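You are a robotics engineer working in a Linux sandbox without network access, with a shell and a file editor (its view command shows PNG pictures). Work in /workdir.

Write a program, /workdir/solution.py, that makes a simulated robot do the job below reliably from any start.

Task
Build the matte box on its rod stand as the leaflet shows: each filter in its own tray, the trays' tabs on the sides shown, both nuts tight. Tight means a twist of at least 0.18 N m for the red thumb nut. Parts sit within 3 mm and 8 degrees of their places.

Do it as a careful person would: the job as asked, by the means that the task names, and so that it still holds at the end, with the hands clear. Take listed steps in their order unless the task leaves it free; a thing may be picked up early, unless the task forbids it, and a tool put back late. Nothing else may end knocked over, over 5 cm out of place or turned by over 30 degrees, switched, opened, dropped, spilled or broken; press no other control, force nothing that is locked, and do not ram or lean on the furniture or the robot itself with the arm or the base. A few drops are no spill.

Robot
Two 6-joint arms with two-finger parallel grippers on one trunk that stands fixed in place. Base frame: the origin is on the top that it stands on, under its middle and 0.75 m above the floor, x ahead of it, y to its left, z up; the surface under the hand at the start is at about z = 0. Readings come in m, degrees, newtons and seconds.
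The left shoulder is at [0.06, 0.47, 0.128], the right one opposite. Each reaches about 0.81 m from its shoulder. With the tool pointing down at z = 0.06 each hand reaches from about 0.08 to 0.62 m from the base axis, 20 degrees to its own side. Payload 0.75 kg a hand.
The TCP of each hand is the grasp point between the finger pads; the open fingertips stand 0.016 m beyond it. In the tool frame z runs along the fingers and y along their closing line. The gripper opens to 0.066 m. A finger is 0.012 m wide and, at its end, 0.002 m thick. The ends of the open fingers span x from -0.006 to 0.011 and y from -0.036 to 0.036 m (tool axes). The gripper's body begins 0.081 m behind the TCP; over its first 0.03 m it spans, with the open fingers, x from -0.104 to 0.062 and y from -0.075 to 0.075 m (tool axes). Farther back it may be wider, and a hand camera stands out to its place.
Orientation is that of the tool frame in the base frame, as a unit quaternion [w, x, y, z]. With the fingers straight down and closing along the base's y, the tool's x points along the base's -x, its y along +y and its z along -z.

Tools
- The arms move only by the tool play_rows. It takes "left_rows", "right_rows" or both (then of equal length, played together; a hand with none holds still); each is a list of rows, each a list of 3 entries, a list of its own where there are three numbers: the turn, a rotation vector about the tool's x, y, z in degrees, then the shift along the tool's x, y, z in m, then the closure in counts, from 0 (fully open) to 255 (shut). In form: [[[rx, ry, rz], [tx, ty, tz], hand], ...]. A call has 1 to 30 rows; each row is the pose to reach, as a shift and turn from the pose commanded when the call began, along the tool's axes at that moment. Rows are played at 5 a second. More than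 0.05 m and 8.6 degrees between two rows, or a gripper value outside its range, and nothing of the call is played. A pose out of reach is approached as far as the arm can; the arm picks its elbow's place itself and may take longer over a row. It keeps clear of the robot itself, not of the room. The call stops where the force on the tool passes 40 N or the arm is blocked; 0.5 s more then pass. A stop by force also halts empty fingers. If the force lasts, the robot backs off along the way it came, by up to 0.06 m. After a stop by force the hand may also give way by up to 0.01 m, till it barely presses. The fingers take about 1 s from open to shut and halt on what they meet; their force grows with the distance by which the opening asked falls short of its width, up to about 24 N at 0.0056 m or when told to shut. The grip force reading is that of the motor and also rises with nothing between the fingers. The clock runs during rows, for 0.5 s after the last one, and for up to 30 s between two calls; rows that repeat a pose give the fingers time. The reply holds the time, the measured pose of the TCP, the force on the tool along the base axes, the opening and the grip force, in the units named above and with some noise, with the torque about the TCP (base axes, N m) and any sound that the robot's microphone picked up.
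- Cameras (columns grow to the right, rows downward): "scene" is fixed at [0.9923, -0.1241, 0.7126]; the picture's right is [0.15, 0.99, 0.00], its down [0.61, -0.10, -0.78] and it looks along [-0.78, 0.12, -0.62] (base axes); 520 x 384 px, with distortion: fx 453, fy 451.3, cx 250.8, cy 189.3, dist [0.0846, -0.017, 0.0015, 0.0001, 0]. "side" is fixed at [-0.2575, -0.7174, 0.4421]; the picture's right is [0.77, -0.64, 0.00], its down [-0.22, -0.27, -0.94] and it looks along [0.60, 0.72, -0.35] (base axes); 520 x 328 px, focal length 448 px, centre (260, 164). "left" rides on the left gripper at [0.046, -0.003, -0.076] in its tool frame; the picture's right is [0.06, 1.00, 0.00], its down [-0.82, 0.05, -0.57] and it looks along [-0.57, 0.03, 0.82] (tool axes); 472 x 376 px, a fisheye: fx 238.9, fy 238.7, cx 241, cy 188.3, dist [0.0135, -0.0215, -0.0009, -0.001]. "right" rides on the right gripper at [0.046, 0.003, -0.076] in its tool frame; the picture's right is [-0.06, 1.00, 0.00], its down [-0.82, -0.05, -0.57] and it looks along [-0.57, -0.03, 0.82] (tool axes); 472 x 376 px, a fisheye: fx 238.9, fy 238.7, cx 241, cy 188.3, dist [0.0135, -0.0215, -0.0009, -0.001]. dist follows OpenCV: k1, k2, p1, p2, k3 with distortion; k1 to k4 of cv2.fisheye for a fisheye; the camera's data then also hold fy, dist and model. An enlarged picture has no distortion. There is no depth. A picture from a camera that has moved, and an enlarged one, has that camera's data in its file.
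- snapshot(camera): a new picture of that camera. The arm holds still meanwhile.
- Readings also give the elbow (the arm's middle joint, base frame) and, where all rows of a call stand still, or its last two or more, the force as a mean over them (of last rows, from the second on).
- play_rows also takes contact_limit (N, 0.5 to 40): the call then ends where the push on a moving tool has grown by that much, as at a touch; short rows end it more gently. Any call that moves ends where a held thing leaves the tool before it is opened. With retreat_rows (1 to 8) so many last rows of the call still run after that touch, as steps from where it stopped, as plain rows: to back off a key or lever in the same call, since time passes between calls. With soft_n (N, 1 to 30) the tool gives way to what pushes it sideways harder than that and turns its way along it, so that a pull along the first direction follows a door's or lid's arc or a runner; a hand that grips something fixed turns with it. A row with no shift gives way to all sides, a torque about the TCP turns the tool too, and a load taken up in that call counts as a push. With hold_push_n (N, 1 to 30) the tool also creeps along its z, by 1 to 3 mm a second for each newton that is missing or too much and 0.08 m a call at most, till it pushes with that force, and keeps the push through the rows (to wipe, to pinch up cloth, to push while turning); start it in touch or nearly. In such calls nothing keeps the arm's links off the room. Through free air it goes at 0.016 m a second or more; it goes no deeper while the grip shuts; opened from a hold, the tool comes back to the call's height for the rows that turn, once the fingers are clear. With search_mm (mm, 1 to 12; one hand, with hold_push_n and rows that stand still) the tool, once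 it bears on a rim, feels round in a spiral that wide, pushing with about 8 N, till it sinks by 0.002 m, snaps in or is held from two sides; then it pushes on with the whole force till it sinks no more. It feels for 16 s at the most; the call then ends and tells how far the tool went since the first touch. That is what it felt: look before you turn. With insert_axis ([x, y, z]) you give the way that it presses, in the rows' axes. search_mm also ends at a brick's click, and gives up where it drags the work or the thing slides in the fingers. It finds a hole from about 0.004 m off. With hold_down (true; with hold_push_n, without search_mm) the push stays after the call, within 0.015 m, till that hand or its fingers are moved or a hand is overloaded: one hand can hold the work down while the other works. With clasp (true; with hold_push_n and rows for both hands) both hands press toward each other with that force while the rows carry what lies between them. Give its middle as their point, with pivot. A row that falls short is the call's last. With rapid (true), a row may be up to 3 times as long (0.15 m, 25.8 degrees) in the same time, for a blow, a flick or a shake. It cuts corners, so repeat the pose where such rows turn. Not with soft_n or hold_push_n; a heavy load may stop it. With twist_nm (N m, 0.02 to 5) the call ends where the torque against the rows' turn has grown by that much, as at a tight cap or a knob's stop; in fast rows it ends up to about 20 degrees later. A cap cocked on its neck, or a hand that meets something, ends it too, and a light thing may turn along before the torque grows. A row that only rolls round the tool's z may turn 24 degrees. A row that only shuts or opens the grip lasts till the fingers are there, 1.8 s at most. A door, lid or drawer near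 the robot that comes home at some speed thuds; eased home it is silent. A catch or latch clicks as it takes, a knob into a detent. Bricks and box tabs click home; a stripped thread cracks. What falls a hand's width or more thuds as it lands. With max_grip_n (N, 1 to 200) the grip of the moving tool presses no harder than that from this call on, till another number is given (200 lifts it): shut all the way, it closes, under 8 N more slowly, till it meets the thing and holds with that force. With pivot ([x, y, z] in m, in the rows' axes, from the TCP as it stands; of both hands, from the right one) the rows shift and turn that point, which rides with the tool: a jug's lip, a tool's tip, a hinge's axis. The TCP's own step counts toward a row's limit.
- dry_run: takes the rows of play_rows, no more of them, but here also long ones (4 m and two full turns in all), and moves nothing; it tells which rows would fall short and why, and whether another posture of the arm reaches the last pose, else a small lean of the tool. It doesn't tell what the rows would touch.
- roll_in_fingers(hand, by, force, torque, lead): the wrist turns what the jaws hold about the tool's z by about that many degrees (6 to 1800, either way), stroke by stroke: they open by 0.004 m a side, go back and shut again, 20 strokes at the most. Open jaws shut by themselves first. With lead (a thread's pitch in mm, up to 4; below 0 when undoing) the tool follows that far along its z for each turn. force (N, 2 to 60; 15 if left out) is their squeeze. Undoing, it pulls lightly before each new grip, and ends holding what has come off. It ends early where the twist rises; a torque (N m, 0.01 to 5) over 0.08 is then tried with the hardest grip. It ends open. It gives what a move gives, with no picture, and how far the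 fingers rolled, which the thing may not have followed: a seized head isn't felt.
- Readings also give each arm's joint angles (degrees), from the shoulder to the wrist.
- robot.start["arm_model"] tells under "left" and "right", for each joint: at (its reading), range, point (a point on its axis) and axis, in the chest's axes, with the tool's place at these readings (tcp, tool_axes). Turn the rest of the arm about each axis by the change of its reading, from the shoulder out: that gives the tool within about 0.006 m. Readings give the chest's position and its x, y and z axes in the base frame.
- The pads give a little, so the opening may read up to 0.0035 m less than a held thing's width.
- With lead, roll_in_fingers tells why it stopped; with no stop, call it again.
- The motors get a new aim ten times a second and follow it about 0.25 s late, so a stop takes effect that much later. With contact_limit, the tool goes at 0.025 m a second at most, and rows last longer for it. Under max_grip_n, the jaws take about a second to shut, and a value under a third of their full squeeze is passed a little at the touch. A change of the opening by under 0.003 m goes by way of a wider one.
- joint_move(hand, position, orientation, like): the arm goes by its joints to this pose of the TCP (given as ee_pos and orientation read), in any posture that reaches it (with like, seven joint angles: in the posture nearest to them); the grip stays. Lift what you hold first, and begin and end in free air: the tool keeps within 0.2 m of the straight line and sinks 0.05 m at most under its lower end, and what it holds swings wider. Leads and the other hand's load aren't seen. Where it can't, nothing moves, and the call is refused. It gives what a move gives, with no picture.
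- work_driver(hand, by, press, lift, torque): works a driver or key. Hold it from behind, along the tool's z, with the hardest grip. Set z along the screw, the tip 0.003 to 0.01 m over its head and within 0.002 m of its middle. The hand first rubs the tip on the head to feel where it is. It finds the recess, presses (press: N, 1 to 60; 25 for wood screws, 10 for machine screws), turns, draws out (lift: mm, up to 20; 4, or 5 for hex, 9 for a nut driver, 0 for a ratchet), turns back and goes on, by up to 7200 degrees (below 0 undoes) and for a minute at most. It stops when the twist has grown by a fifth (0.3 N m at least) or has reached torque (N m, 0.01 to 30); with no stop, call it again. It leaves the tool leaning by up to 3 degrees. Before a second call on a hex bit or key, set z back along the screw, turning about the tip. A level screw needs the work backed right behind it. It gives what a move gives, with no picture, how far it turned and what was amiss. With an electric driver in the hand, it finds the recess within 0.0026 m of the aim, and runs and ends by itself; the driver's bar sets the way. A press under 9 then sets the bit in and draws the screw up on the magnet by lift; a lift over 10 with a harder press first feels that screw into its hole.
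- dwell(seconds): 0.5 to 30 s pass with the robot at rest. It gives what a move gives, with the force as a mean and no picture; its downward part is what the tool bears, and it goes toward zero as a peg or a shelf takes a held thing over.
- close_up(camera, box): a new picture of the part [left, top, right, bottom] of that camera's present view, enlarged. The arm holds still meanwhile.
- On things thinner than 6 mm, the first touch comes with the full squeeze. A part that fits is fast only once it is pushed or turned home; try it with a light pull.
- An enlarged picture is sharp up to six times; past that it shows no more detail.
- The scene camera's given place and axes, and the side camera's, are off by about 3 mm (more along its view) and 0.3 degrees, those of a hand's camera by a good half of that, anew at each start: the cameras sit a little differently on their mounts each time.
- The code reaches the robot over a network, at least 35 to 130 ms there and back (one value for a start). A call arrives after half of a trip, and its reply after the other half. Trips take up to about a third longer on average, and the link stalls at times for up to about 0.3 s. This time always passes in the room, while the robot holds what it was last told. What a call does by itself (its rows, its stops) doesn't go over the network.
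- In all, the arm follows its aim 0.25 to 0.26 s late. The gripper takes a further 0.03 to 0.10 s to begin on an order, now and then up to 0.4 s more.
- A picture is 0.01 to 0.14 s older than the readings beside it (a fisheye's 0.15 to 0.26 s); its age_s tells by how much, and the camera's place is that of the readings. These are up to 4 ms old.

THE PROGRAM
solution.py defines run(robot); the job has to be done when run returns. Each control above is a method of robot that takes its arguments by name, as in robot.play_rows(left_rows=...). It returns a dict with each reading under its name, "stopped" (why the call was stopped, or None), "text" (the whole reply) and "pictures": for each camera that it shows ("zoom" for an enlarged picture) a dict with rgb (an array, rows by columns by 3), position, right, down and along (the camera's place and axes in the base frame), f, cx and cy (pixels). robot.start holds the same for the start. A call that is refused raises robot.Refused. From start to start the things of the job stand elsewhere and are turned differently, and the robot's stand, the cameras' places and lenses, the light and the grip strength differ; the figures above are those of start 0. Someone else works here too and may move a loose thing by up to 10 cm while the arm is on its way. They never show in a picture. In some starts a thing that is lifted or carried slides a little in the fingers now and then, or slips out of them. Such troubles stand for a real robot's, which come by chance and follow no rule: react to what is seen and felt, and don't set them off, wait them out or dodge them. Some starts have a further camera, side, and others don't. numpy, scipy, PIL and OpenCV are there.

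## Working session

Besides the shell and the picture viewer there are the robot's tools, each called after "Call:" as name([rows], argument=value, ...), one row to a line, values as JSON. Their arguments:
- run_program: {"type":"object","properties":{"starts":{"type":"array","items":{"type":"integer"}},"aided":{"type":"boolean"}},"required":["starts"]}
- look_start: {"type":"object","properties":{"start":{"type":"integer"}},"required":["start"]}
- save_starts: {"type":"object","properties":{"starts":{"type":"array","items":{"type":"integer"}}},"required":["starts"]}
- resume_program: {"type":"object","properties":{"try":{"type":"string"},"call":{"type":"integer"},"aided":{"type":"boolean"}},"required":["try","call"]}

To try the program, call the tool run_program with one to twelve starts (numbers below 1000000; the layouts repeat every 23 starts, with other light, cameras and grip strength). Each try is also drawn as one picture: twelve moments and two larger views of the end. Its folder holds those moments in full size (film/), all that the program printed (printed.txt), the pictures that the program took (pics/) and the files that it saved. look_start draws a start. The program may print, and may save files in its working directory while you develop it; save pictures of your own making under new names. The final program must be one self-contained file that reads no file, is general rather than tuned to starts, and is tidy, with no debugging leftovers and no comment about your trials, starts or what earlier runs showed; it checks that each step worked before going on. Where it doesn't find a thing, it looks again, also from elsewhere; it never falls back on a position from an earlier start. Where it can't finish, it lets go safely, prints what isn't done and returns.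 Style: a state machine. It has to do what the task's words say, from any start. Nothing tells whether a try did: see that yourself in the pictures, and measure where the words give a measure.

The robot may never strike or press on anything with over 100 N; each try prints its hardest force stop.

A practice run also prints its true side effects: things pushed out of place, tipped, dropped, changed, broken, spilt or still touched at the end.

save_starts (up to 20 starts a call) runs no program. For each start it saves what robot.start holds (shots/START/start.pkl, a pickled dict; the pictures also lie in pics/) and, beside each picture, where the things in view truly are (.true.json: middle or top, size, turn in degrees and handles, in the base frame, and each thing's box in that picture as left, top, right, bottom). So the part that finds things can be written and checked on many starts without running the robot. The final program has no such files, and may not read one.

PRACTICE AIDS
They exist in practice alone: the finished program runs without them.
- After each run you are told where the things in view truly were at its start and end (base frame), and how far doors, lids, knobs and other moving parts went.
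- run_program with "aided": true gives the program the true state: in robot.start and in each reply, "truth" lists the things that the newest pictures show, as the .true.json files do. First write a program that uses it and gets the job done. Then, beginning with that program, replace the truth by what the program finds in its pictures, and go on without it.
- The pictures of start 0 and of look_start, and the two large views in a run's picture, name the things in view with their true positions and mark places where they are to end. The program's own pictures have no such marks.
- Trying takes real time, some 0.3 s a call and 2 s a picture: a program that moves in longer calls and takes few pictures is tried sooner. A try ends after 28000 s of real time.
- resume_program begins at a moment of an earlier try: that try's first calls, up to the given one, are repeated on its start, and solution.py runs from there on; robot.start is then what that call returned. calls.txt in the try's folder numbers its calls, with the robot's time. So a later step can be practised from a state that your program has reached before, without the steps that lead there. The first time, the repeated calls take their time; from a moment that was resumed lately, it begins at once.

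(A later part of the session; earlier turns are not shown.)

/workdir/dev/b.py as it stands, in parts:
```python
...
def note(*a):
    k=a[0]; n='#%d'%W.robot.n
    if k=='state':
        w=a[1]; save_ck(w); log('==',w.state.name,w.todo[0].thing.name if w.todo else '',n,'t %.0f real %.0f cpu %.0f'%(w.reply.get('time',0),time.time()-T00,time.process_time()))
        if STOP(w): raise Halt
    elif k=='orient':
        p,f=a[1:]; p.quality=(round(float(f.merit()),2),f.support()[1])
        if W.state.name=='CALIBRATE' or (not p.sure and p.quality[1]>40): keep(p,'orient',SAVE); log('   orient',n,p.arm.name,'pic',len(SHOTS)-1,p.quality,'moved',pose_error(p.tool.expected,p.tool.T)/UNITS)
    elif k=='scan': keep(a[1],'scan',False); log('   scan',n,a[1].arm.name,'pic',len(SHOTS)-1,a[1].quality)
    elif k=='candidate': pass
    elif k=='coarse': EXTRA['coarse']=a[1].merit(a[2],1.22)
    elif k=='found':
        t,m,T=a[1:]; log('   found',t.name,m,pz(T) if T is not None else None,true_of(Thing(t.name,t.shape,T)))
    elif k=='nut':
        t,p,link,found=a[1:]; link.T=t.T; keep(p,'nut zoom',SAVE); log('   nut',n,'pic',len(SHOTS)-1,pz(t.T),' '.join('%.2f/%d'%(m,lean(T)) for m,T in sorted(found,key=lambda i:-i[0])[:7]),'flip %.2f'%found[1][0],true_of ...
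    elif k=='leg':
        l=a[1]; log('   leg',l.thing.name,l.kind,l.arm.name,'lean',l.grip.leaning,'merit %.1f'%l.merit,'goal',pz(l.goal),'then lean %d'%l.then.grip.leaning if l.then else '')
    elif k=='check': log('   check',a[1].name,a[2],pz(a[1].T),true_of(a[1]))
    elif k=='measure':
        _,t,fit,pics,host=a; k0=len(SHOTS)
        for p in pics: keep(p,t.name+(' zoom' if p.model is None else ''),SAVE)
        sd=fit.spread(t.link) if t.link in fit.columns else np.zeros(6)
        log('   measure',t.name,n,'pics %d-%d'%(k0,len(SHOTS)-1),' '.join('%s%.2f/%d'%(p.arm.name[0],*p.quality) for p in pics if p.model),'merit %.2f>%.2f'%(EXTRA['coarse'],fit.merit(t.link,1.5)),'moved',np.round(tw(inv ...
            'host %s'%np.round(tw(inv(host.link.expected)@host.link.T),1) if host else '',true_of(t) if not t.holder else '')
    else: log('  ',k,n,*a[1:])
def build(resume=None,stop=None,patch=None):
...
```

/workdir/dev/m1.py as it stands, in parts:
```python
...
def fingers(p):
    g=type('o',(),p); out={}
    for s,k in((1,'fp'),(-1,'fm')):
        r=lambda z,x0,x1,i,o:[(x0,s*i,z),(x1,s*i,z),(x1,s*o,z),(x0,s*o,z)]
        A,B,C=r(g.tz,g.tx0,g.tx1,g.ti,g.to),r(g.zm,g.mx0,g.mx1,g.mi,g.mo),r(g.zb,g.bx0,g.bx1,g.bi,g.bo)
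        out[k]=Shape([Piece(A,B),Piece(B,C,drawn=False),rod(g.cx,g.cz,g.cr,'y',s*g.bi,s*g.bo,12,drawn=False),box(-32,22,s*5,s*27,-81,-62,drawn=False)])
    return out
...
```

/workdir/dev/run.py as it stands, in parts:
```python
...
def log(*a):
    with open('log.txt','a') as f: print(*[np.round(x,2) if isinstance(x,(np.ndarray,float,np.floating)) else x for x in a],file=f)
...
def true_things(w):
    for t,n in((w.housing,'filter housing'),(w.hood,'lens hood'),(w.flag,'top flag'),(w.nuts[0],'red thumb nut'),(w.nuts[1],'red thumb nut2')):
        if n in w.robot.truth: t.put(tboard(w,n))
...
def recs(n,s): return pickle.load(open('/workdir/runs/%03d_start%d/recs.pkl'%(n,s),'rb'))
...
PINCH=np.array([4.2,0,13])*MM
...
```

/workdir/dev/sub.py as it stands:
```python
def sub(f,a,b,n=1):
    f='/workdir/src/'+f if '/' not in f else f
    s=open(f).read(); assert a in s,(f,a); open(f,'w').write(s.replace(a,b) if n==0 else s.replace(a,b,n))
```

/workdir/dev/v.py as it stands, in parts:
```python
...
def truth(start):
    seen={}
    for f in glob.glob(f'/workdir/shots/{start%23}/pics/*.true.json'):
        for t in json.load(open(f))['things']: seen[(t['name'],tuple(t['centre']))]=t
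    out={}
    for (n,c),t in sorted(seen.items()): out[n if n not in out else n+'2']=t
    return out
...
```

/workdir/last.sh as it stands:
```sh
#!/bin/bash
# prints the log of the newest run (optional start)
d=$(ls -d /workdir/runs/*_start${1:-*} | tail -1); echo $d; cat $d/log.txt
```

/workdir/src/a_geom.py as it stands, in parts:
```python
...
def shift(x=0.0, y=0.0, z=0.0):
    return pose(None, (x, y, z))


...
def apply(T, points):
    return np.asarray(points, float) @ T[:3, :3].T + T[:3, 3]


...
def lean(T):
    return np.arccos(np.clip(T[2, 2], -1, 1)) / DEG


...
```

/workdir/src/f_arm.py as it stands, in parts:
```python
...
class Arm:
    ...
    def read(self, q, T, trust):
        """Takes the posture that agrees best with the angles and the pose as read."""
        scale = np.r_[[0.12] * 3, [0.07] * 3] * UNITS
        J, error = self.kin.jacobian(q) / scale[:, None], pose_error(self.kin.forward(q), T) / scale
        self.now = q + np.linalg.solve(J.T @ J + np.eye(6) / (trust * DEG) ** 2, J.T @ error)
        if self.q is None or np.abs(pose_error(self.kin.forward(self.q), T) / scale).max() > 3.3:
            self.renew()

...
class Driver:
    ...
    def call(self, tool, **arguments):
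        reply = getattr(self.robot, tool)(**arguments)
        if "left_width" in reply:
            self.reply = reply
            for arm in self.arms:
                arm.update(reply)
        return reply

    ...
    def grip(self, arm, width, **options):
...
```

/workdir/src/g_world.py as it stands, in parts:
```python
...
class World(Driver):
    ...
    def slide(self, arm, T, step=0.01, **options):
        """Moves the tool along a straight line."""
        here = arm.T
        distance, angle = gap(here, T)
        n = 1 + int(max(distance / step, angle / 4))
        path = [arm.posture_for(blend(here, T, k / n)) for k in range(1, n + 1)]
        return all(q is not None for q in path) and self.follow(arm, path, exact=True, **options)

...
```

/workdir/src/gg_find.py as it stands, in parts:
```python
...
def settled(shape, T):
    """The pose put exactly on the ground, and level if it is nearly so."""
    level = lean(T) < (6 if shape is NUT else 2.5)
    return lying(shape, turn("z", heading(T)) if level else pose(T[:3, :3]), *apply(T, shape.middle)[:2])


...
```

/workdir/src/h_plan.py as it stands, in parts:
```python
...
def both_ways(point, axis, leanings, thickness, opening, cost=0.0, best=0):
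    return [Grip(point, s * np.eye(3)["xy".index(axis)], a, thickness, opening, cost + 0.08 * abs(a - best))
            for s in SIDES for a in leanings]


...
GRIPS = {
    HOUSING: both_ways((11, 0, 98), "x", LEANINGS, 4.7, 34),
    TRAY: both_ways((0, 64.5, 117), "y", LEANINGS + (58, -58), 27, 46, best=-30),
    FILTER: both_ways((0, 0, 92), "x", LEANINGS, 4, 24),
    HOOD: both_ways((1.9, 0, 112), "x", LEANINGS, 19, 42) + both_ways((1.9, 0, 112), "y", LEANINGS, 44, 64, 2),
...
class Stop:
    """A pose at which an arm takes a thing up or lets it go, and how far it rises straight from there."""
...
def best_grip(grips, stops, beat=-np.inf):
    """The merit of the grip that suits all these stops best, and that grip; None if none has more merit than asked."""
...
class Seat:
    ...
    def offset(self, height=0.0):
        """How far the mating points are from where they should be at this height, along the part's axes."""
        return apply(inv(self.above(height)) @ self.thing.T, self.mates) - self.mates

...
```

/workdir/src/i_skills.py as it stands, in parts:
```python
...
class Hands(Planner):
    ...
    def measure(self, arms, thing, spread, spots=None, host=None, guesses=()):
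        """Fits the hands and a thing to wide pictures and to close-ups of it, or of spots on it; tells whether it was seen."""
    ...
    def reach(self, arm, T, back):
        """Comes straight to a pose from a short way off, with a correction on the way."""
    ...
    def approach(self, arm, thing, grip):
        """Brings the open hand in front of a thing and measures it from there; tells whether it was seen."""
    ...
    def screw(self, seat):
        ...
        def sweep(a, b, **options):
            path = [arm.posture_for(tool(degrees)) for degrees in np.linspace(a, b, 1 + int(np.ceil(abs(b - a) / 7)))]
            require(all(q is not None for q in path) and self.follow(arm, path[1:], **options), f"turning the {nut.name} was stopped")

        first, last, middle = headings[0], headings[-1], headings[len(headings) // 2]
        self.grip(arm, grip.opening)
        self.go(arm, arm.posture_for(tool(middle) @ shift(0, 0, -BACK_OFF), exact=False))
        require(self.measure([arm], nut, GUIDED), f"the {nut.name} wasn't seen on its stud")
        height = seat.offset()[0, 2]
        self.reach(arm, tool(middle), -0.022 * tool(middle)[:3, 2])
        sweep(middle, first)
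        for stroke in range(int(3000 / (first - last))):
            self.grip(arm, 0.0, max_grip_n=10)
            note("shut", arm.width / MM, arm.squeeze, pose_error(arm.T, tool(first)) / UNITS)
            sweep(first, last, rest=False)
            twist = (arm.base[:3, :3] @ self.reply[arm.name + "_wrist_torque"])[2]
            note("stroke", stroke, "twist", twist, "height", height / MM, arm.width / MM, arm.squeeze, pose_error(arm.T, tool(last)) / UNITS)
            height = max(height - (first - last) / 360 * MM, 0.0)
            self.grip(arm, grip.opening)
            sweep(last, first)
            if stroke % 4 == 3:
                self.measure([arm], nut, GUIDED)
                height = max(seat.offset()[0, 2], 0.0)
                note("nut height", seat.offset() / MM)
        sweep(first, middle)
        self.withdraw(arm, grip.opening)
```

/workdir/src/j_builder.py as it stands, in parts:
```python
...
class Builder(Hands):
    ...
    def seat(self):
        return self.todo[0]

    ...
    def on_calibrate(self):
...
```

Call:
resume_program(try="023_start0", call=113, aided=true)

```text
start 0: the program ran to its end; ended at 310 s after 18 calls; force stops 1, the hardest at 47 N; side effects: none; picture: runs/024_start0/film.png
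truly, at the start (base frame, m): filter housing middle [0.484, 0.279, 0.064], turned -92.0 degrees; blue filter tray middle [0.256, 0.08, 0.076], turned -90.0 degrees; yellow filter tray middle [0.234, 0.138, 0.076], turned 90.0 degrees; grey square filter middle [0.245, 0.242, 0.061], turned -90.0 degrees; orange square filter middle [0.245, 0.192, 0.061], turned -90.0 degrees; lens hood middle [0.156, -0.339, 0.072], turned -105.0 degrees; top flag middle [0.415, -0.342, 0.035], turned -90.0 degrees; red thumb nut middle [0.385, -0.092, 0.018], turned -67.0 degrees; red thumb nut middle [0.169, -0.033, 0.018], turned 107.0 degrees; rod stand middle [0.295, -0.075, 0.042], turned -90.0 degrees; matte box kit board middle [0.405, -0.07, 0.024], turned -90.0 degrees; matte box leaflet middle [0.566, -0.07, 0.144], turned -90.0 degrees
truly, at the end (base frame, m): filter housing middle [0.193, -0.181, 0.072], turned -13.0 degrees; blue filter tray middle [0.256, 0.086, 0.076], turned -90.0 degrees; yellow filter tray middle [0.234, 0.138, 0.076], turned 90.0 degrees; grey square filter middle [0.245, 0.242, 0.061], turned -90.0 degrees; orange square filter middle [0.245, 0.192, 0.061], turned -90.0 degrees; lens hood middle [0.157, -0.339, 0.072], turned -103.0 degrees; top flag middle [0.415, -0.342, 0.035], turned -90.0 degrees; red thumb nut middle [0.209, 0.009, 0.018], turned 82.0 degrees; red thumb nut middle [0.169, -0.033, 0.018], turned 107.0 degrees; rod stand middle [0.295, -0.075, 0.042], turned -90.0 degrees; matte box kit board middle [0.405, -0.07, 0.024], turned -90.0 degrees; matte box leaflet middle [0.566, -0.07, 0.144], turned -90.0 degrees
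```

```bash
cd /workdir; ./last.sh | cut -c1-200 | grep -v shut
```

```text
/workdir/runs/024_start0
== FIT first nut #113 t 248 real 231 cpu 1
   SETBACK #115 FIT the first nut slipped out of the fingers
== RECOVER first nut #115 t 258 real 248 cpu 1
== SURVEY first nut #115 t 258 real 248 cpu 1
   scan #119 left pic 0 (0.58, 511)
   found first nut 1.0 (-197.5 77.5 0.0 h0 l0.0) TRUE-BELIEF [ 1.5  1.5 -0. ] yaw 82.0 tilt 0
== PLAN first nut #126 t 290 real 282 cpu 3
   orient #128 left pic 1 (0.41, 426) moved [ 0.44 -0.38 -1.39  0.42 -0.51  0.18]
   nut #129 pic 2 (-196.7 78.5 0.0 h177 l0.0) 1.84/0 1.84/0 1.84/0 1.84/0 1.83/0 1.59/19 1.56/24 flip 1.51 TRUE-BELIEF [ 0.7  0.5 -0. ] yaw 82.0 tilt 0
   leg first nut fit right lean 0 merit 13.4 goal (-82.0 45.0 53.0 h135 l0.0) 
== TAKE first nut #129 t 292 real 295 cpu 10
   SETBACK #131 TAKE the right arm found no way
== RECOVER first nut #131 t 310 real 308 cpu 10
END real 308 s, robot 310 s, calls 131
```

```bash
cd /workdir; head -4 runs/023_start0/calls.txt; tail -3 runs/023_start0/calls.txt; echo; head -5 runs/024_start0/calls.txt; tail -3 runs/024_start0/calls.txt; ls runs/024_start0 runs/024_start0/film; python3 - <<'E'
exec(open('/workdir/dev/b.py').read())
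a=recs(23,0); b=recs(24,0)
for k in ('time','right_ee_pos','right_width','left_ee_pos'): print(k,a['calls'][-1][2][k],b['start'][k])
for i,c in enumerate(b['calls']):
    if c[2].get('stopped'): print(i,c[0],c[2]['stopped'])
E
```

```text
1 0.3 s snapshot
2 0.4 s snapshot
3 6.5 s joint_move
4 9.4 s play_rows
111 244.0 s play_rows
112 245.6 s play_rows
113 247.6 s play_rows

1 0.3 s snapshot
2 0.4 s snapshot
3 6.5 s joint_move
4 9.4 s play_rows
5 9.5 s snapshot
129 293.6 s close_up
130 304.9 s play_rows
131 309.8 s play_rows
runs/024_start0:
calls.txt
ck0113.pkl
ck0115.pkl
ck0126.pkl
ck0129.pkl
ck0131.pkl
film
film.png
log.txt
ov001.png
ov002.png
pics
printed.txt
recs.pkl
solution.py

runs/024_start0/film:
00_34s.png
01_48s.png
02_85s.png
03_96s.png
04_119s.png
05_135s.png
06_163s.png
07_185s.png
08_217s.png
09_242s.png
10_285s.png
11_310s.png
time 247.6 247.7
right_ee_pos [0.2016, 0.0179, 0.0634] [0.1918, 0.0272, 0.114]
right_width 0.0249 0.0
left_ee_pos [0.2563, 0.506, 0.3405] [0.2566, 0.5058, 0.3401]
```

View /workdir/runs/024_start0/film.png

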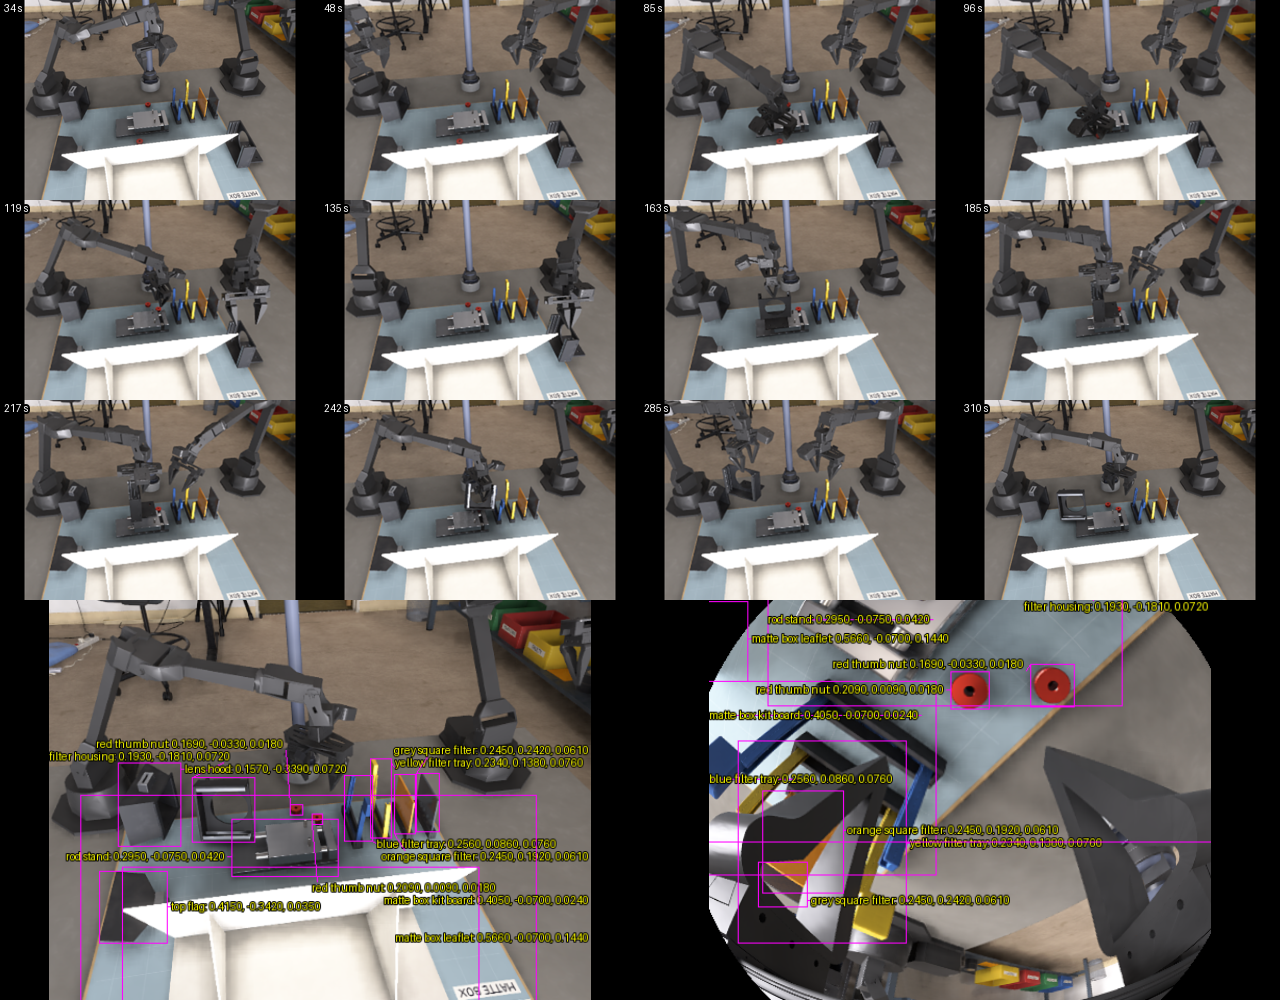

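```bash
cd /workdir; python3 - <<'E'
from PIL import Image
import numpy as np
ims=[Image.open(f'runs/024_start0/film/{n}.png').convert('RGB') for n in ('07_185s','08_217s','09_242s','10_285s')]
print(ims[0].size)
W,H=ims[0].size
boxes=[(.3,.2,.7,.75),(.3,.2,.7,.75),(.35,.2,.75,.75),(.1,.05,.5,.6)]
o=Image.new('RGB',(4*440,450))
for k,(i,b) in enumerate(zip(ims,boxes)):
    c=i.crop((int(b[0]*W),int(b[1]*H),int(b[2]*W),int(b[3]*H))).resize((440,450),Image.BICUBIC)
    o.paste(Image.fromarray((255*(np.array(c)/255.)**0.6).astype('uint8')),(k*440,0))
o.save('view/a.png')
E
ls runs/024_start0/pics | head -50 | tr '\n' ' '; sed -n '96,113p' runs/024_start0/calls.txt | tr '\n' ';'; sed -n '96,113p' runs/023_start0/calls.txt | tr '\n' ';'
```

```text
(640, 400)
151_left.json 151_left.png 161_left.json 161_left.png 162_zoom.json 162_zoom.png 96 208.8 s snapshot;97 212.5 s play_rows;98 213.9 s play_rows;99 215.3 s play_rows;100 217.2 s play_rows;101 217.3 s snapshot;102 217.9 s close_up;103 224.6 s play_rows;104 229.2 s play_rows;105 234.6 s play_rows;106 234.7 s snapshot;107 236.4 s close_up;108 239.3 s play_rows;109 240.7 s play_rows;110 241.8 s play_rows;111 244.0 s play_rows;112 245.8 s play_rows;113 247.7 s play_rows;96 208.8 s snapshot;97 212.5 s play_rows;98 213.9 s play_rows;99 215.3 s play_rows;100 217.2 s play_rows;101 217.3 s snapshot;102 217.9 s close_up;103 224.6 s play_rows;104 229.2 s play_rows;105 234.6 s play_rows;106 234.7 s snapshot;107 236.4 s close_up;108 239.1 s play_rows;109 240.5 s play_rows;110 241.8 s play_rows;111 244.0 s play_rows;112 245.6 s play_rows;113 247.6 s play_rows;
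```

View /workdir/view/a.png

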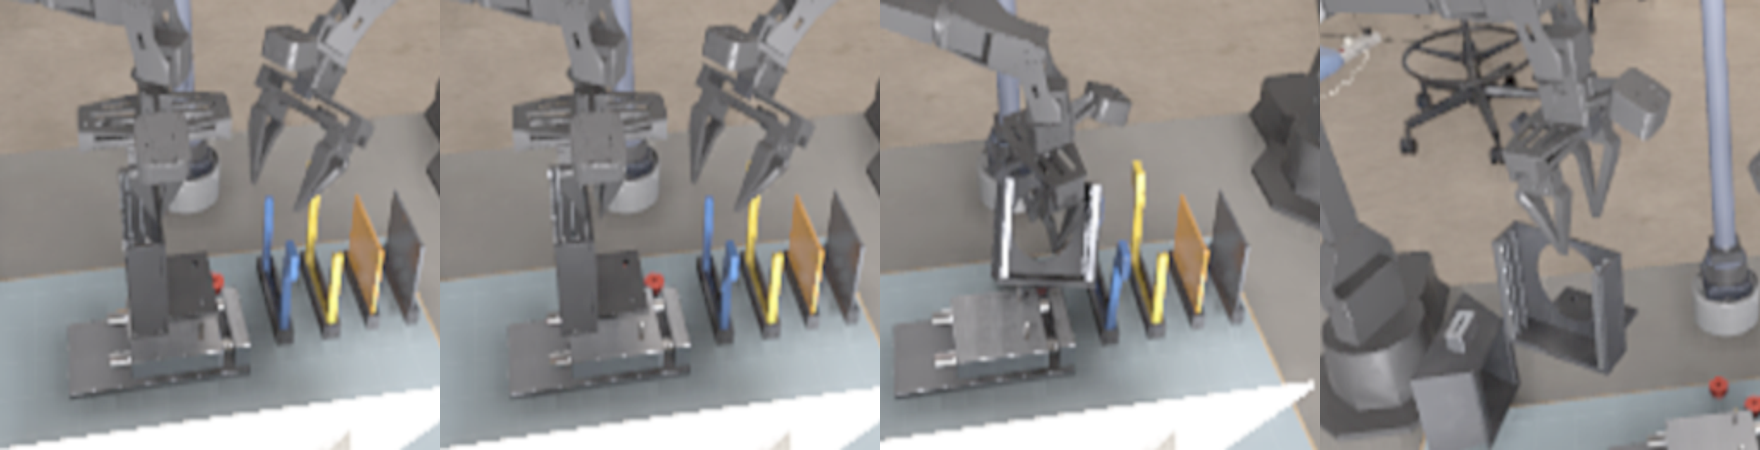

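```bash
cd /workdir
cat > solution.py <<'E'
exec(open('/workdir/dev/b.py').read())
SAVE=False
def patch(w):
    w.on_calibrate(); true_things(w); h=w.housing
    x=w.robot.truth['filter housing']['centre'][0]
    zs,F={0:(98,200),1:(103,200),2:(93,200),3:(98,10)}[[0,5,17,18].index(min((0,5,17,18),key=lambda n:np.linalg.norm(np.array(truth(n)['filter housing']['centre'])-w.robot.truth['filter housing']['centre'])))]
    arm=w.left; m,g=best_grip(both_ways((11,0,zs),'x',LEANINGS,4.7,34),[Stop(w,arm,h,h.T)]); log('PARAM',zs,F,g.leaning,m)
    w.approach(arm,h,g); rnd=np.random.default_rng(0)
    def z(): w.call('snapshot',camera='left'); return w.robot.truth['filter housing']['centre'][2]*1000
    z0=z(); g0=g.T.copy()
    for k in range(26):
        y=rnd.uniform(-2,2); g.T=shift(0,y*MM,0)@g0
        w.grip(arm,0.02); T=h.T@g.T; w.reach(arm,T,-0.012*T[:3,2]); w.grip(arm,0.0,max_grip_n=F)
        rel=apply(inv(h.T)@arm.T,PINCH)/MM; wd=arm.width/MM; T1=arm.T
        w.slide(arm,shift(0,0,.01)@T1); s=''
        if k%4==0:
            h.put(shift(0,0,.01)@h.T); keepT=shift(0,0,-.01)@h.T; h.put(h.T,arm); w.measure([arm],h,HELD); s='lean %.1f pinch %s'%(lean(h.T),np.round(apply(inv(h.link.T),PINCH)/MM,1)); h.put(keepT)
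        w.slide(arm,shift(0,0,-.002)@T1); w.grip(arm,0.0137); w.slide(arm,shift(0,0,.018)@T1); dz=z()-z0
        log('TRIAL',k,np.round(rel,1),'w %.1f'%wd,'dz %.0f'%dz,s,'STUCK' if dz>3 else '')
        if dz>3:
            w.slide(arm,shift(0,0,-.006)@T1); w.slide(arm,shift(0,0,.018)@T1); dz=z()-z0; log('   after push down dz',dz)
            if dz>3: break
        w.grip(arm,0.03); h.put(settled(HOUSING,h.T))
        if k%2==1 and not w.measure([arm],h,LOOSE): break
    raise Halt
run=build(patch=patch)
E
```

```text
(no output)
```

Call:
run_program(starts=[0,5,17,18], aided=true)

```text
start 0: the program ran to its end; ended at 412 s after 318 calls; force stops 0; side effects: none; picture: runs/025_start0/film.png
truly, at the start (base frame, m): filter housing middle [0.484, 0.279, 0.064], turned -92.0 degrees; blue filter tray middle [0.256, 0.08, 0.076], turned -90.0 degrees; yellow filter tray middle [0.234, 0.138, 0.076], turned 90.0 degrees; grey square filter middle [0.245, 0.242, 0.061], turned -90.0 degrees; orange square filter middle [0.245, 0.192, 0.061], turned -90.0 degrees; lens hood middle [0.156, -0.339, 0.072], turned -105.0 degrees; top flag middle [0.415, -0.342, 0.035], turned -90.0 degrees; red thumb nut middle [0.385, -0.092, 0.018], turned -67.0 degrees; red thumb nut middle [0.169, -0.033, 0.018], turned 107.0 degrees; rod stand middle [0.295, -0.075, 0.042], turned -90.0 degrees; matte box kit board middle [0.405, -0.07, 0.024], turned -90.0 degrees; matte box leaflet middle [0.566, -0.07, 0.144], turned -90.0 degrees
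truly, at the end (base frame, m): filter housing middle [0.471, 0.282, 0.064], turned -89.0 degrees; blue filter tray middle [0.256, 0.08, 0.076], turned -90.0 degrees; yellow filter tray middle [0.234, 0.138, 0.076], turned 90.0 degrees; grey square filter middle [0.245, 0.242, 0.061], turned -90.0 degrees; orange square filter middle [0.245, 0.192, 0.061], turned -90.0 degrees; lens hood middle [0.156, -0.339, 0.072], turned -105.0 degrees; top flag middle [0.415, -0.342, 0.035], turned -90.0 degrees; red thumb nut middle [0.385, -0.092, 0.018], turned -67.0 degrees; red thumb nut middle [0.169, -0.033, 0.018], turned 107.0 degrees; rod stand middle [0.295, -0.075, 0.042], turned -90.0 degrees; matte box kit board middle [0.405, -0.07, 0.024], turned -90.0 degrees; matte box leaflet middle [0.566, -0.07, 0.144], turned -90.0 degrees

start 5: the program ran to its end; ended at 419 s after 317 calls; force stops 0; side effects: none; picture: runs/025_start5/film.png
truly, at the start (base frame, m): filter housing middle [0.381, 0.252, 0.064], turned 124.0 degrees; blue filter tray middle [0.206, 0.08, 0.076], turned -90.0 degrees; yellow filter tray middle [0.184, 0.138, 0.076], turned 90.0 degrees; grey square filter middle [0.195, 0.242, 0.061], turned -90.0 degrees; orange square filter middle [0.195, 0.192, 0.061], turned -90.0 degrees; lens hood middle [0.142, -0.347, 0.072], turned -104.0 degrees; top flag middle [0.365, -0.342, 0.035], turned -90.0 degrees; red thumb nut middle [0.351, -0.092, 0.018], turned -146.0 degrees; red thumb nut middle [0.386, 0.038, 0.018], turned 134.0 degrees; rod stand middle [0.245, -0.075, 0.042], turned -90.0 degrees; matte box kit board middle [0.355, -0.07, 0.024], turned -90.0 degrees; matte box leaflet middle [0.516,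 -0.07, 0.144], turned -90.0 degrees
truly, at the end (base frame, m): filter housing middle [0.385, 0.235, 0.064], turned 123.0 degrees; blue filter tray middle [0.206, 0.08, 0.076], turned -90.0 degrees; yellow filter tray middle [0.184, 0.138, 0.076], turned 90.0 degrees; grey square filter middle [0.195, 0.242, 0.061], turned -90.0 degrees; orange square filter middle [0.195, 0.192, 0.061], turned -90.0 degrees; lens hood middle [0.142, -0.347, 0.072], turned -104.0 degrees; top flag middle [0.365, -0.342, 0.035], turned -90.0 degrees; red thumb nut middle [0.351, -0.092, 0.018], turned -146.0 degrees; red thumb nut middle [0.386, 0.038, 0.018], turned 134.0 degrees; rod stand middle [0.245, -0.075, 0.042], turned -90.0 degrees; matte box kit board middle [0.355, -0.07, 0.024], turned -90.0 degrees; matte box leaflet middle [0.516, -0.07, 0.144], turned -90.0 degrees

start 17: the program ran to its end; ended at 318 s after 247 calls; force stops 0; side effects: matte housing is still touched; picture: runs/025_start17/film.png
truly, at the start (base frame, m): filter housing middle [0.387, 0.274, 0.064], turned -17.0 degrees; blue filter tray middle [0.256, 0.08, 0.076], turned -90.0 degrees; yellow filter tray middle [0.234, 0.138, 0.076], turned 90.0 degrees; grey square filter middle [0.245, 0.242, 0.061], turned -90.0 degrees; orange square filter middle [0.245, 0.192, 0.061], turned -90.0 degrees; lens hood middle [0.275, -0.351, 0.072], turned -2.0 degrees; top flag middle [0.415, -0.342, 0.035], turned -90.0 degrees; red thumb nut middle [0.207, -0.129, 0.018], turned 119.0 degrees; red thumb nut middle [0.129, -0.262, 0.007], turned 149.0 degrees; rod stand middle [0.295, -0.075, 0.042], turned -90.0 degrees; matte box kit board middle [0.405, -0.07,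 0.024], turned -90.0 degrees; matte box leaflet middle [0.566, -0.07, 0.144], turned -90.0 degrees
truly, at the end (base frame, m): filter housing middle [0.357, 0.305, 0.079], turned -19.0 degrees; blue filter tray middle [0.256, 0.08, 0.076], turned -90.0 degrees; yellow filter tray middle [0.234, 0.138, 0.076], turned 90.0 degrees; grey square filter middle [0.245, 0.242, 0.061], turned -90.0 degrees; orange square filter middle [0.245, 0.192, 0.061], turned -90.0 degrees; lens hood middle [0.275, -0.351, 0.072], turned -2.0 degrees; top flag middle [0.415, -0.342, 0.035], turned -90.0 degrees; red thumb nut middle [0.207, -0.129, 0.018], turned 119.0 degrees; red thumb nut middle [0.129, -0.262, 0.007], turned 149.0 degrees; rod stand middle [0.295, -0.075, 0.042], turned -90.0 degrees; matte box kit board middle [0.405, -0.07, 0.024], turned -90.0 degrees; matte box leaflet middle [0.566, -0.07, 0.144], turned -90.0 degrees

start 18: the program ran to its end; ended at 441 s after 318 calls; force stops 0; side effects: none; picture: runs/025_start18/film.png
truly, at the start (base frame, m): filter housing middle [0.48, 0.272, 0.064], turned -99.0 degrees; blue filter tray middle [0.256, 0.08, 0.076], turned -90.0 degrees; yellow filter tray middle [0.234, 0.138, 0.076], turned 90.0 degrees; grey square filter middle [0.245, 0.242, 0.061], turned -90.0 degrees; orange square filter middle [0.245, 0.192, 0.061], turned -90.0 degrees; lens hood middle [0.185, -0.24, 0.072], turned 3.0 degrees; top flag middle [0.415, -0.342, 0.035], turned -90.0 degrees; red thumb nut middle [0.439, -0.186, 0.018], turned 19.0 degrees; red thumb nut middle [0.37, 0.137, 0.018], turned 97.0 degrees; rod stand middle [0.295, -0.075, 0.042], turned -90.0 degrees; matte box kit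 board middle [0.405, -0.07, 0.024], turned -90.0 degrees; matte box leaflet middle [0.566, -0.07, 0.144], turned -90.0 degrees
truly, at the end (base frame, m): filter housing middle [0.47, 0.282, 0.064], turned -100.0 degrees; blue filter tray middle [0.256, 0.08, 0.076], turned -90.0 degrees; yellow filter tray middle [0.234, 0.138, 0.076], turned 90.0 degrees; grey square filter middle [0.245, 0.242, 0.061], turned -90.0 degrees; orange square filter middle [0.245, 0.192, 0.061], turned -90.0 degrees; lens hood middle [0.185, -0.24, 0.072], turned 3.0 degrees; top flag middle [0.415, -0.342, 0.035], turned -90.0 degrees; red thumb nut middle [0.439, -0.186, 0.018], turned 19.0 degrees; red thumb nut middle [0.37, 0.137, 0.018], turned 97.0 degrees; rod stand middle [0.295, -0.075, 0.042], turned -90.0 degrees; matte box kit board middle [0.405, -0.07, 0.024], turned -90.0 degrees; matte box leaflet middle [0.566, -0.07, 0.144], turned -90.0 degrees
```

```bash
cd /workdir; for s in 0 5 17 18; do ./last.sh $s | grep -E "TRIAL|PARAM|after|Trace|Error|END|STOP" | sed 's/TRIAL //' | cut -c1-110; done
```

```text
PARAM 98 200 0 15.0
0 [11.2  1.3 97.6] w 4.2 dz 0 lean 0.9 pinch [11.   0.8 97.5] 
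1 [10.4 -1.3 98. ] w 4.2 dz 0  
2 [12.  -4.3 95.2] w 4.2 dz 0  
3 [10.3 -1.4 99.4] w 4.2 dz 0  
4 [11.2 -0.9 97. ] w 4.2 dz 0 lean 1.6 pinch [11.  -0.9 97. ] 
5 [ 9.4  0.9 96.4] w 4.2 dz 0  
6 [ 11.5   0.2 100.3] w 4.2 dz 0  
7 [10.5  0.7 97.5] w 4.2 dz 0  
8 [10.4 -1.4 97.7] w 4.2 dz 0 lean 1.8 pinch [11.  -1.3 97.6] 
9 [ 8.9 -1.3 96.3] w 4.2 dz 0  
10 [11.7  1.2 98.8] w 4.2 dz 0  
11 [ 9.9 -1.2 99.7] w 4.2 dz 0  
12 [11.5  0.1 98.5] w 4.2 dz 0 lean 1.8 pinch [11.1  0.3 98.6] 
13 [10.  -2.  99.8] w 4.2 dz 0  
14 [12.2  0.1 97.5] w 4.2 dz 0  
15 [ 11.5  -1.2 100.1] w 4.2 dz 0  
16 [10.8  2.1 98.1] w 4.2 dz 0 lean 1.8 pinch [11.   2.4 98.3] 
17 [11.   0.2 99.1] w 4.2 dz 0  
18 [11.6 -0.3 99.4] w 4.2 dz 0  
19 [11.1 -0.3 97.6] w 4.2 dz 0  
20 [11.  -2.5 99. ] w 4.2 dz 0 lean 1.9 pinch [11.1 -2.3 98.9] 
21 [ 9.6 -4.7 95.6] w 4.2 dz 0  
22 [14.4 -1.2 99.7] w 4.2 dz 0  
23 [11.4 -0.7 97.3] w 4.2 dz 0  
24 [14.6 -0.7 98.9] w 4.2 dz 0 lean 0.4 pinch [14.8 -1.9 91.9] 
25 [ 9.7 -0.3 99.6] w 4.2 dz 0  
END real 511 s, robot 412 s, calls 318
PARAM 103 200 0 15.0
0 [ 12.1  -0.2 103.8] w 4.0 dz 0 lean 0.6 pinch [ 11.1   1.6 104. ] 
1 [ 12.1  -2.2 102.5] w 4.0 dz 0  
2 [ 11.   -3.8 102.3] w 4.0 dz 0  
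3 [ 10.4  -2.3 103.4] w 4.0 dz 0  
4 [ 11.    0.1 102.9] w 4.0 dz 0 lean 0.8 pinch [ 11.2   1.8 102. ] 
5 [ 11.4   2.  103.6] w 4.0 dz 0  
6 [ 10.3   0.9 103.3] w 4.0 dz 0  
7 [ 11.2   1.3 103.6] w 4.0 dz 0  
8 [ 11.    1.1 103.5] w 4.0 dz 0 lean 0.8 pinch [ 11.1   2.8 102.9] 
9 [ 10.8   1.4 102.3] w 4.0 dz 0  
10 [  9.9   1.9 104. ] w 4.0 dz 0  
11 [ 11.   -2.5 101.6] w 4.0 dz 0  
12 [ 12.3   1.4 102.9] w 4.0 dz 0 lean 0.7 pinch [ 11.1   3.  102.7] 
13 [ 11.3  -4.2 103.8] w 4.0 dz 0  
14 [ 11.8   1.2 101.8] w 4.0 dz 0  
15 [  9.8  -1.5 103.2] w 4.0 dz 0  
16 [ 11.    1.4 102.2] w 4.0 dz 0 lean 1.0 pinch [ 11.1   2.8 101.6] 
17 [ 12.2  -0.2 103. ] w 4.0 dz 0  
18 [ 11.8  -2.3 102.7] w 4.0 dz 0  
19 [ 10.9  -1.2 104.4] w 4.0 dz 0  
20 [  9.9  -1.6 103.4] w 4.0 dz 0 lean 1.2 pinch [ 11.1   0.2 102.1] 
21 [ 10.3  -2.7 103.4] w 4.0 dz 0  
22 [ 10.3   1.9 104.1] w 4.0 dz 0  
23 [ 10.9   0.5 103.6] w 4.0 dz 0  
24 [ 12.3   0.4 103.3] w 4.0 dz 0 lean 0.3 pinch [ 11.1   2.2 103.1] 
25 [  9.9  -2.  102.4] w 4.0 dz 0  
END real 533 s, robot 418 s, calls 317
PARAM 93 200 0 15.0
0 [11.4  1.4 93.1] w 2.2 dz 0 lean 0.5 pinch [11.  -0.3 93.2] 
1 [11.2 -1.4 92.3] w 2.1 dz -2  
2 [11.9 -1.1 93.2] w 4.3 dz -2  
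3 [11.2 -2.3 93.1] w 4.3 dz -2  
4 [11.   1.5 93. ] w 4.0 dz -2 lean 2.3 pinch [11.   1.9 93.9] 
5 [10.   1.9 91.7] w 4.0 dz -2  
6 [12.8  0.4 93.2] w 4.0 dz -3  
7 [10.5 -0.5 93.2] w 2.4 dz -3  
8 [11.   0.  92.3] w 1.9 dz -3 lean 8.1 pinch [11.1 -1.3 92.3] 
9 [10.7  0.2 94.2] w 2.1 dz -3  
10 [10.8  1.5 93.1] w 2.2 dz -3  
11 [12.2 -2.9 92.4] w 1.6 dz -3  
12 [10.4  0.8 93.2] w 2.2 dz -3 lean 8.0 pinch [11.1 -0.3 93.3] 
13 [10.  -2.4 93.2] w 2.2 dz -3  
14 [11.   1.3 92.4] w 1.9 dz -4  
15 [10.8 -1.6 93. ] w 2.2 dz -3  
16 [11.4  1.7 93.3] w 2.2 dz -4 lean 8.0 pinch [11.1  0.6 92.9] 
17 [11.5 -1.4 94.2] w 2.2 dz -3  
18 [11.4 -1.  92.9] w 2.2 dz -3  
19 [12.1 -2.2 94. ] w 2.2 dz 14  STUCK
   after push down dz 15.0
END real 416 s, robot 318 s, calls 247
PARAM 98 10 0 15.0
0 [10.4 -0.6 96.4] w 4.3 dz 0 lean 1.2 pinch [11.   1.4 96.3] 
1 [10.2 -0.7 98.9] w 4.3 dz 0  
2 [11.2 -1.3 99.8] w 4.3 dz 0  
3 [10.6 -2.  98.7] w 4.3 dz 0  
4 [11.   1.  96.7] w 4.3 dz 0 lean 0.8 pinch [11.1  0.7 96.6] 
5 [ 11.3   2.2 100.5] w 4.3 dz 0  
6 [ 11.9  -0.2 100.4] w 4.3 dz 0  
7 [ 11.2   1.  100.3] w 4.3 dz 0  
8 [12.2 -0.2 98.9] w 4.3 dz 0 lean 1.0 pinch [11.1 -0.3 98.6] 
9 [10.5  1.8 98.7] w 4.3 dz 0  
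10 [ 11.7   1.9 100.2] w 4.3 dz 0  
11 [ 11.8  -2.4 100.2] w 4.3 dz 0  
12 [11.7  0.6 97.8] w 4.3 dz 0 lean 0.5 pinch [11.1  0.6 97.3] 
13 [10.6 -1.7 99.8] w 4.3 dz 0  
14 [11.7  1.1 97.8] w 4.3 dz 0  
15 [10.  -1.5 99.8] w 4.3 dz 0  
16 [10.2  1.7 98.8] w 4.3 dz 0 lean 0.9 pinch [11.   1.5 98.6] 
17 [10.4 -1.2 97.8] w 4.3 dz 0  
18 [11.5 -2.4 99.5] w 4.3 dz 0  
19 [10.6 -1.1 98.6] w 4.3 dz 0  
20 [ 11.4  -1.8 100.1] w 4.3 dz 0 lean 0.7 pinch [11.1 -1.7 99.8] 
21 [10.8 -2.2 98.4] w 4.3 dz 0  
22 [11.8 -0.3 99.9] w 4.3 dz 0  
23 [ 8.6 -0.4 98.6] w 4.3 dz 0  
24 [10.5 -0.4 99.8] w 4.3 dz 0 lean 0.4 pinch [11.  -0.2 99.4] 
25 [10.4 -1.8 98.1] w 4.3 dz 0  
END real 538 s, robot 440 s, calls 318
```

```bash
cd /workdir
python3 - <<'E'
exec(open('/workdir/dev/sub.py').read())
sub('h_plan.py','HOUSING: both_ways((11, 0, 98)','HOUSING: both_ways((11, 0, 100.5)')
sub('h_plan.py','FILTER: both_ways((0, 0, 92)','FILTER: both_ways((0, 0, 93)')
sub('i_skills.py','''                note("nut height", seat.offset() / MM)
''','''                note("nut height", seat.offset() / MM)
                down = down + 1 if height < 0.7 * MM else 0
                if down == 2:
                    break
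''')
sub('i_skills.py',"        sweep(middle, first)\n","        sweep(middle, first)\n        down = 0\n")
sub('/workdir/dev/b.py',"    else: log('  ',k,n,*a[1:])","    elif k=='shut': pass\n    else: log('  ',k,n,*a[1:])")
E
cat > solution.py <<'E'
exec(open('/workdir/dev/b.py').read())
def patch(w): w.PATIENCE=3
run=build(patch=patch)
E
```

```text
(no output)
```

Call:
run_program(starts=[0,7,4,12], aided=true)

```text
start 0: the program ran to its end; ended at 708 s after 285 calls; force stops 0; side effects: matte nut1 is still touched; picture: runs/026_start0/film.png
truly, at the start (base frame, m): filter housing middle [0.484, 0.279, 0.064], turned -92.0 degrees; blue filter tray middle [0.256, 0.08, 0.076], turned -90.0 degrees; yellow filter tray middle [0.234, 0.138, 0.076], turned 90.0 degrees; grey square filter middle [0.245, 0.242, 0.061], turned -90.0 degrees; orange square filter middle [0.245, 0.192, 0.061], turned -90.0 degrees; lens hood middle [0.156, -0.339, 0.072], turned -105.0 degrees; top flag middle [0.415, -0.342, 0.035], turned -90.0 degrees; red thumb nut middle [0.385, -0.092, 0.018], turned -67.0 degrees; red thumb nut middle [0.169, -0.033, 0.018], turned 107.0 degrees; rod stand middle [0.295, -0.075, 0.042], turned -90.0 degrees; matte box kit board middle [0.405, -0.07, 0.024], turned -90.0 degrees; matte box leaflet middle [0.566, -0.07, 0.144], turned -90.0 degrees
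truly, at the end (base frame, m): filter housing middle [0.295, -0.057, 0.104], turned -90.0 degrees; blue filter tray middle [0.256, 0.08, 0.076], turned -90.0 degrees; yellow filter tray middle [0.234, 0.138, 0.076], turned 90.0 degrees; grey square filter middle [0.245, 0.242, 0.061], turned -90.0 degrees; orange square filter middle [0.245, 0.192, 0.061], turned -90.0 degrees; lens hood middle [0.156, -0.339, 0.072], turned -105.0 degrees; top flag middle [0.415, -0.341, 0.035], turned -90.0 degrees; red thumb nut middle [0.255, 0.505, 0.332], turned 24.0 degrees; red thumb nut middle [0.169, -0.033, 0.018], turned 107.0 degrees
Stopped: the first nut didn't enter its guides. Not done: first nut, second nut, blue tray, grey filter, yellow tray, orange filter, hood, flag.

start 7: the program ran to its end; ended at 1369 s after 618 calls; force stops 0; side effects: none; picture: runs/026_start7/film.png
truly, at the start (base frame, m): filter housing middle [0.338, 0.185, 0.064], turned 0.0 degrees; blue filter tray middle [0.206, 0.13, 0.076], turned -90.0 degrees; yellow filter tray middle [0.184, 0.188, 0.076], turned 90.0 degrees; grey square filter middle [0.195, 0.292, 0.061], turned -90.0 degrees; orange square filter middle [0.195, 0.242, 0.061], turned -90.0 degrees; lens hood middle [0.16, -0.246, 0.072], turned 48.0 degrees; top flag middle [0.318, -0.294, 0.035], turned -4.0 degrees; red thumb nut middle [0.329, 0.013, 0.018], turned -67.0 degrees; red thumb nut middle [0.377, -0.185, 0.018], turned -165.0 degrees; rod stand middle [0.245, -0.025, 0.042], turned -90.0 degrees; matte box kit board middle [0.355, -0.02, 0.024], turned -90.0 degrees; matte box leaflet middle [0.516, -0.02, 0.144], turned -90.0 degrees
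truly, at the end (base frame, m): filter housing middle [0.246, -0.006, 0.104], turned -89.0 degrees; blue filter tray middle [0.258, -0.025, 0.122], turned -89.0 degrees; yellow filter tray middle [0.184, 0.188, 0.076], turned 90.0 degrees; grey square filter middle [0.247, -0.025, 0.113], turned -89.0 degrees; orange square filter middle [0.195, 0.242, 0.061], turned -90.0 degrees; lens hood middle [0.16, -0.245, 0.072], turned 48.0 degrees; top flag middle [0.318, -0.291, 0.033], turned -14.0 degrees; red thumb nut middle [0.217, 0.026, 0.064], turned -75.0 degrees; red thumb nut middle [0.273, 0.026, 0.064], turned 39.0 degrees
Stopped: the fingers missed the grey filter. Not done: grey filter, yellow tray, orange filter, hood, flag.

start 4: the program ran to its end; ended at 1677 s after 732 calls; force stops 0; side effects: none; picture: runs/026_start4/film.png
truly, at the start (base frame, m): filter housing middle [0.458, 0.196, 0.064], turned 72.0 degrees; blue filter tray middle [0.306, 0.03, 0.076], turned -90.0 degrees; yellow filter tray middle [0.284, 0.088, 0.076], turned 90.0 degrees; grey square filter middle [0.295, 0.192, 0.061], turned -90.0 degrees; orange square filter middle [0.295, 0.142, 0.061], turned -90.0 degrees; lens hood middle [0.185, -0.35, 0.071], turned -116.0 degrees; top flag middle [0.465, -0.392, 0.035], turned -90.0 degrees; red thumb nut middle [0.262, -0.005, 0.018], turned -18.0 degrees; red thumb nut middle [0.427, -0.071, 0.018], turned -71.0 degrees; rod stand middle [0.345, -0.125, 0.042], turned -90.0 degrees; matte box kit board middle [0.455, -0.12, 0.024], turned -90.0 degrees; matte box leaflet middle [0.616, -0.12, 0.144], turned -90.0 degrees
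truly, at the end (base frame, m): filter housing middle [0.345, -0.108, 0.104], turned -90.0 degrees; blue filter tray middle [0.356, -0.126, 0.122], turned -90.0 degrees; yellow filter tray middle [0.284, 0.088, 0.076], turned 90.0 degrees; grey square filter middle [0.344, -0.126, 0.113], turned 90.0 degrees; orange square filter middle [0.295, 0.142, 0.061], turned -90.0 degrees; lens hood middle [0.183, -0.35, 0.071], turned -116.0 degrees; top flag middle [0.465, -0.391, 0.035], turned -90.0 degrees; red thumb nut middle [0.373, -0.075, 0.064], turned 164.0 degrees; red thumb nut middle [0.317, -0.075, 0.064], turned 12.0 degrees
Stopped: the fingers missed the grey filter. Not done: grey filter, yellow tray, orange filter, hood, flag.

start 12: the program ran to its end; ended at 2063 s after 980 calls; force stops 0; side effects: matte filter orange is still touched; picture: runs/026_start12/film.png
truly, at the start (base frame, m): filter housing middle [0.447, 0.235, 0.064], turned -62.0 degrees; blue filter tray middle [0.206, 0.08, 0.076], turned -90.0 degrees; yellow filter tray middle [0.184, 0.138, 0.076], turned 90.0 degrees; grey square filter middle [0.195, 0.242, 0.061], turned -90.0 degrees; orange square filter middle [0.195, 0.192, 0.061], turned -90.0 degrees; lens hood middle [0.293, -0.254, 0.072], turned 92.0 degrees; top flag middle [0.224, -0.397, 0.008], turned 88.0 degrees; red thumb nut middle [0.101, -0.169, 0.018], turned 121.0 degrees; red thumb nut middle [0.328, -0.067, 0.018], turned 42.0 degrees; matte box leaflet middle [0.516, -0.07, 0.144], turned -90.0 degrees; rod stand middle [0.245, -0.075, 0.042], turned -90.0 degrees; matte box kit board middle [0.355, -0.07, 0.024], turned -90.0 degrees
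truly, at the end (base frame, m): filter housing middle [0.245, -0.057, 0.104], turned -88.0 degrees; blue filter tray middle [0.258, -0.075, 0.122], turned -88.0 degrees; yellow filter tray middle [0.236, -0.089, 0.122], turned 92.0 degrees; grey square filter middle [0.247, -0.075, 0.113], turned -88.0 degrees; orange square filter middle [0.301, -0.508, 0.323], turned -101.0 degrees; lens hood middle [0.293, -0.254, 0.072], turned 92.0 degrees; top flag middle [0.224, -0.396, 0.008], turned 88.0 degrees; red thumb nut middle [0.272, -0.024, 0.064], turned 113.0 degrees; red thumb nut middle [0.216, -0.024, 0.064], turned -38.0 degrees
Stopped: the orange filter didn't enter its guides. Not done: orange filter, hood, flag.
```

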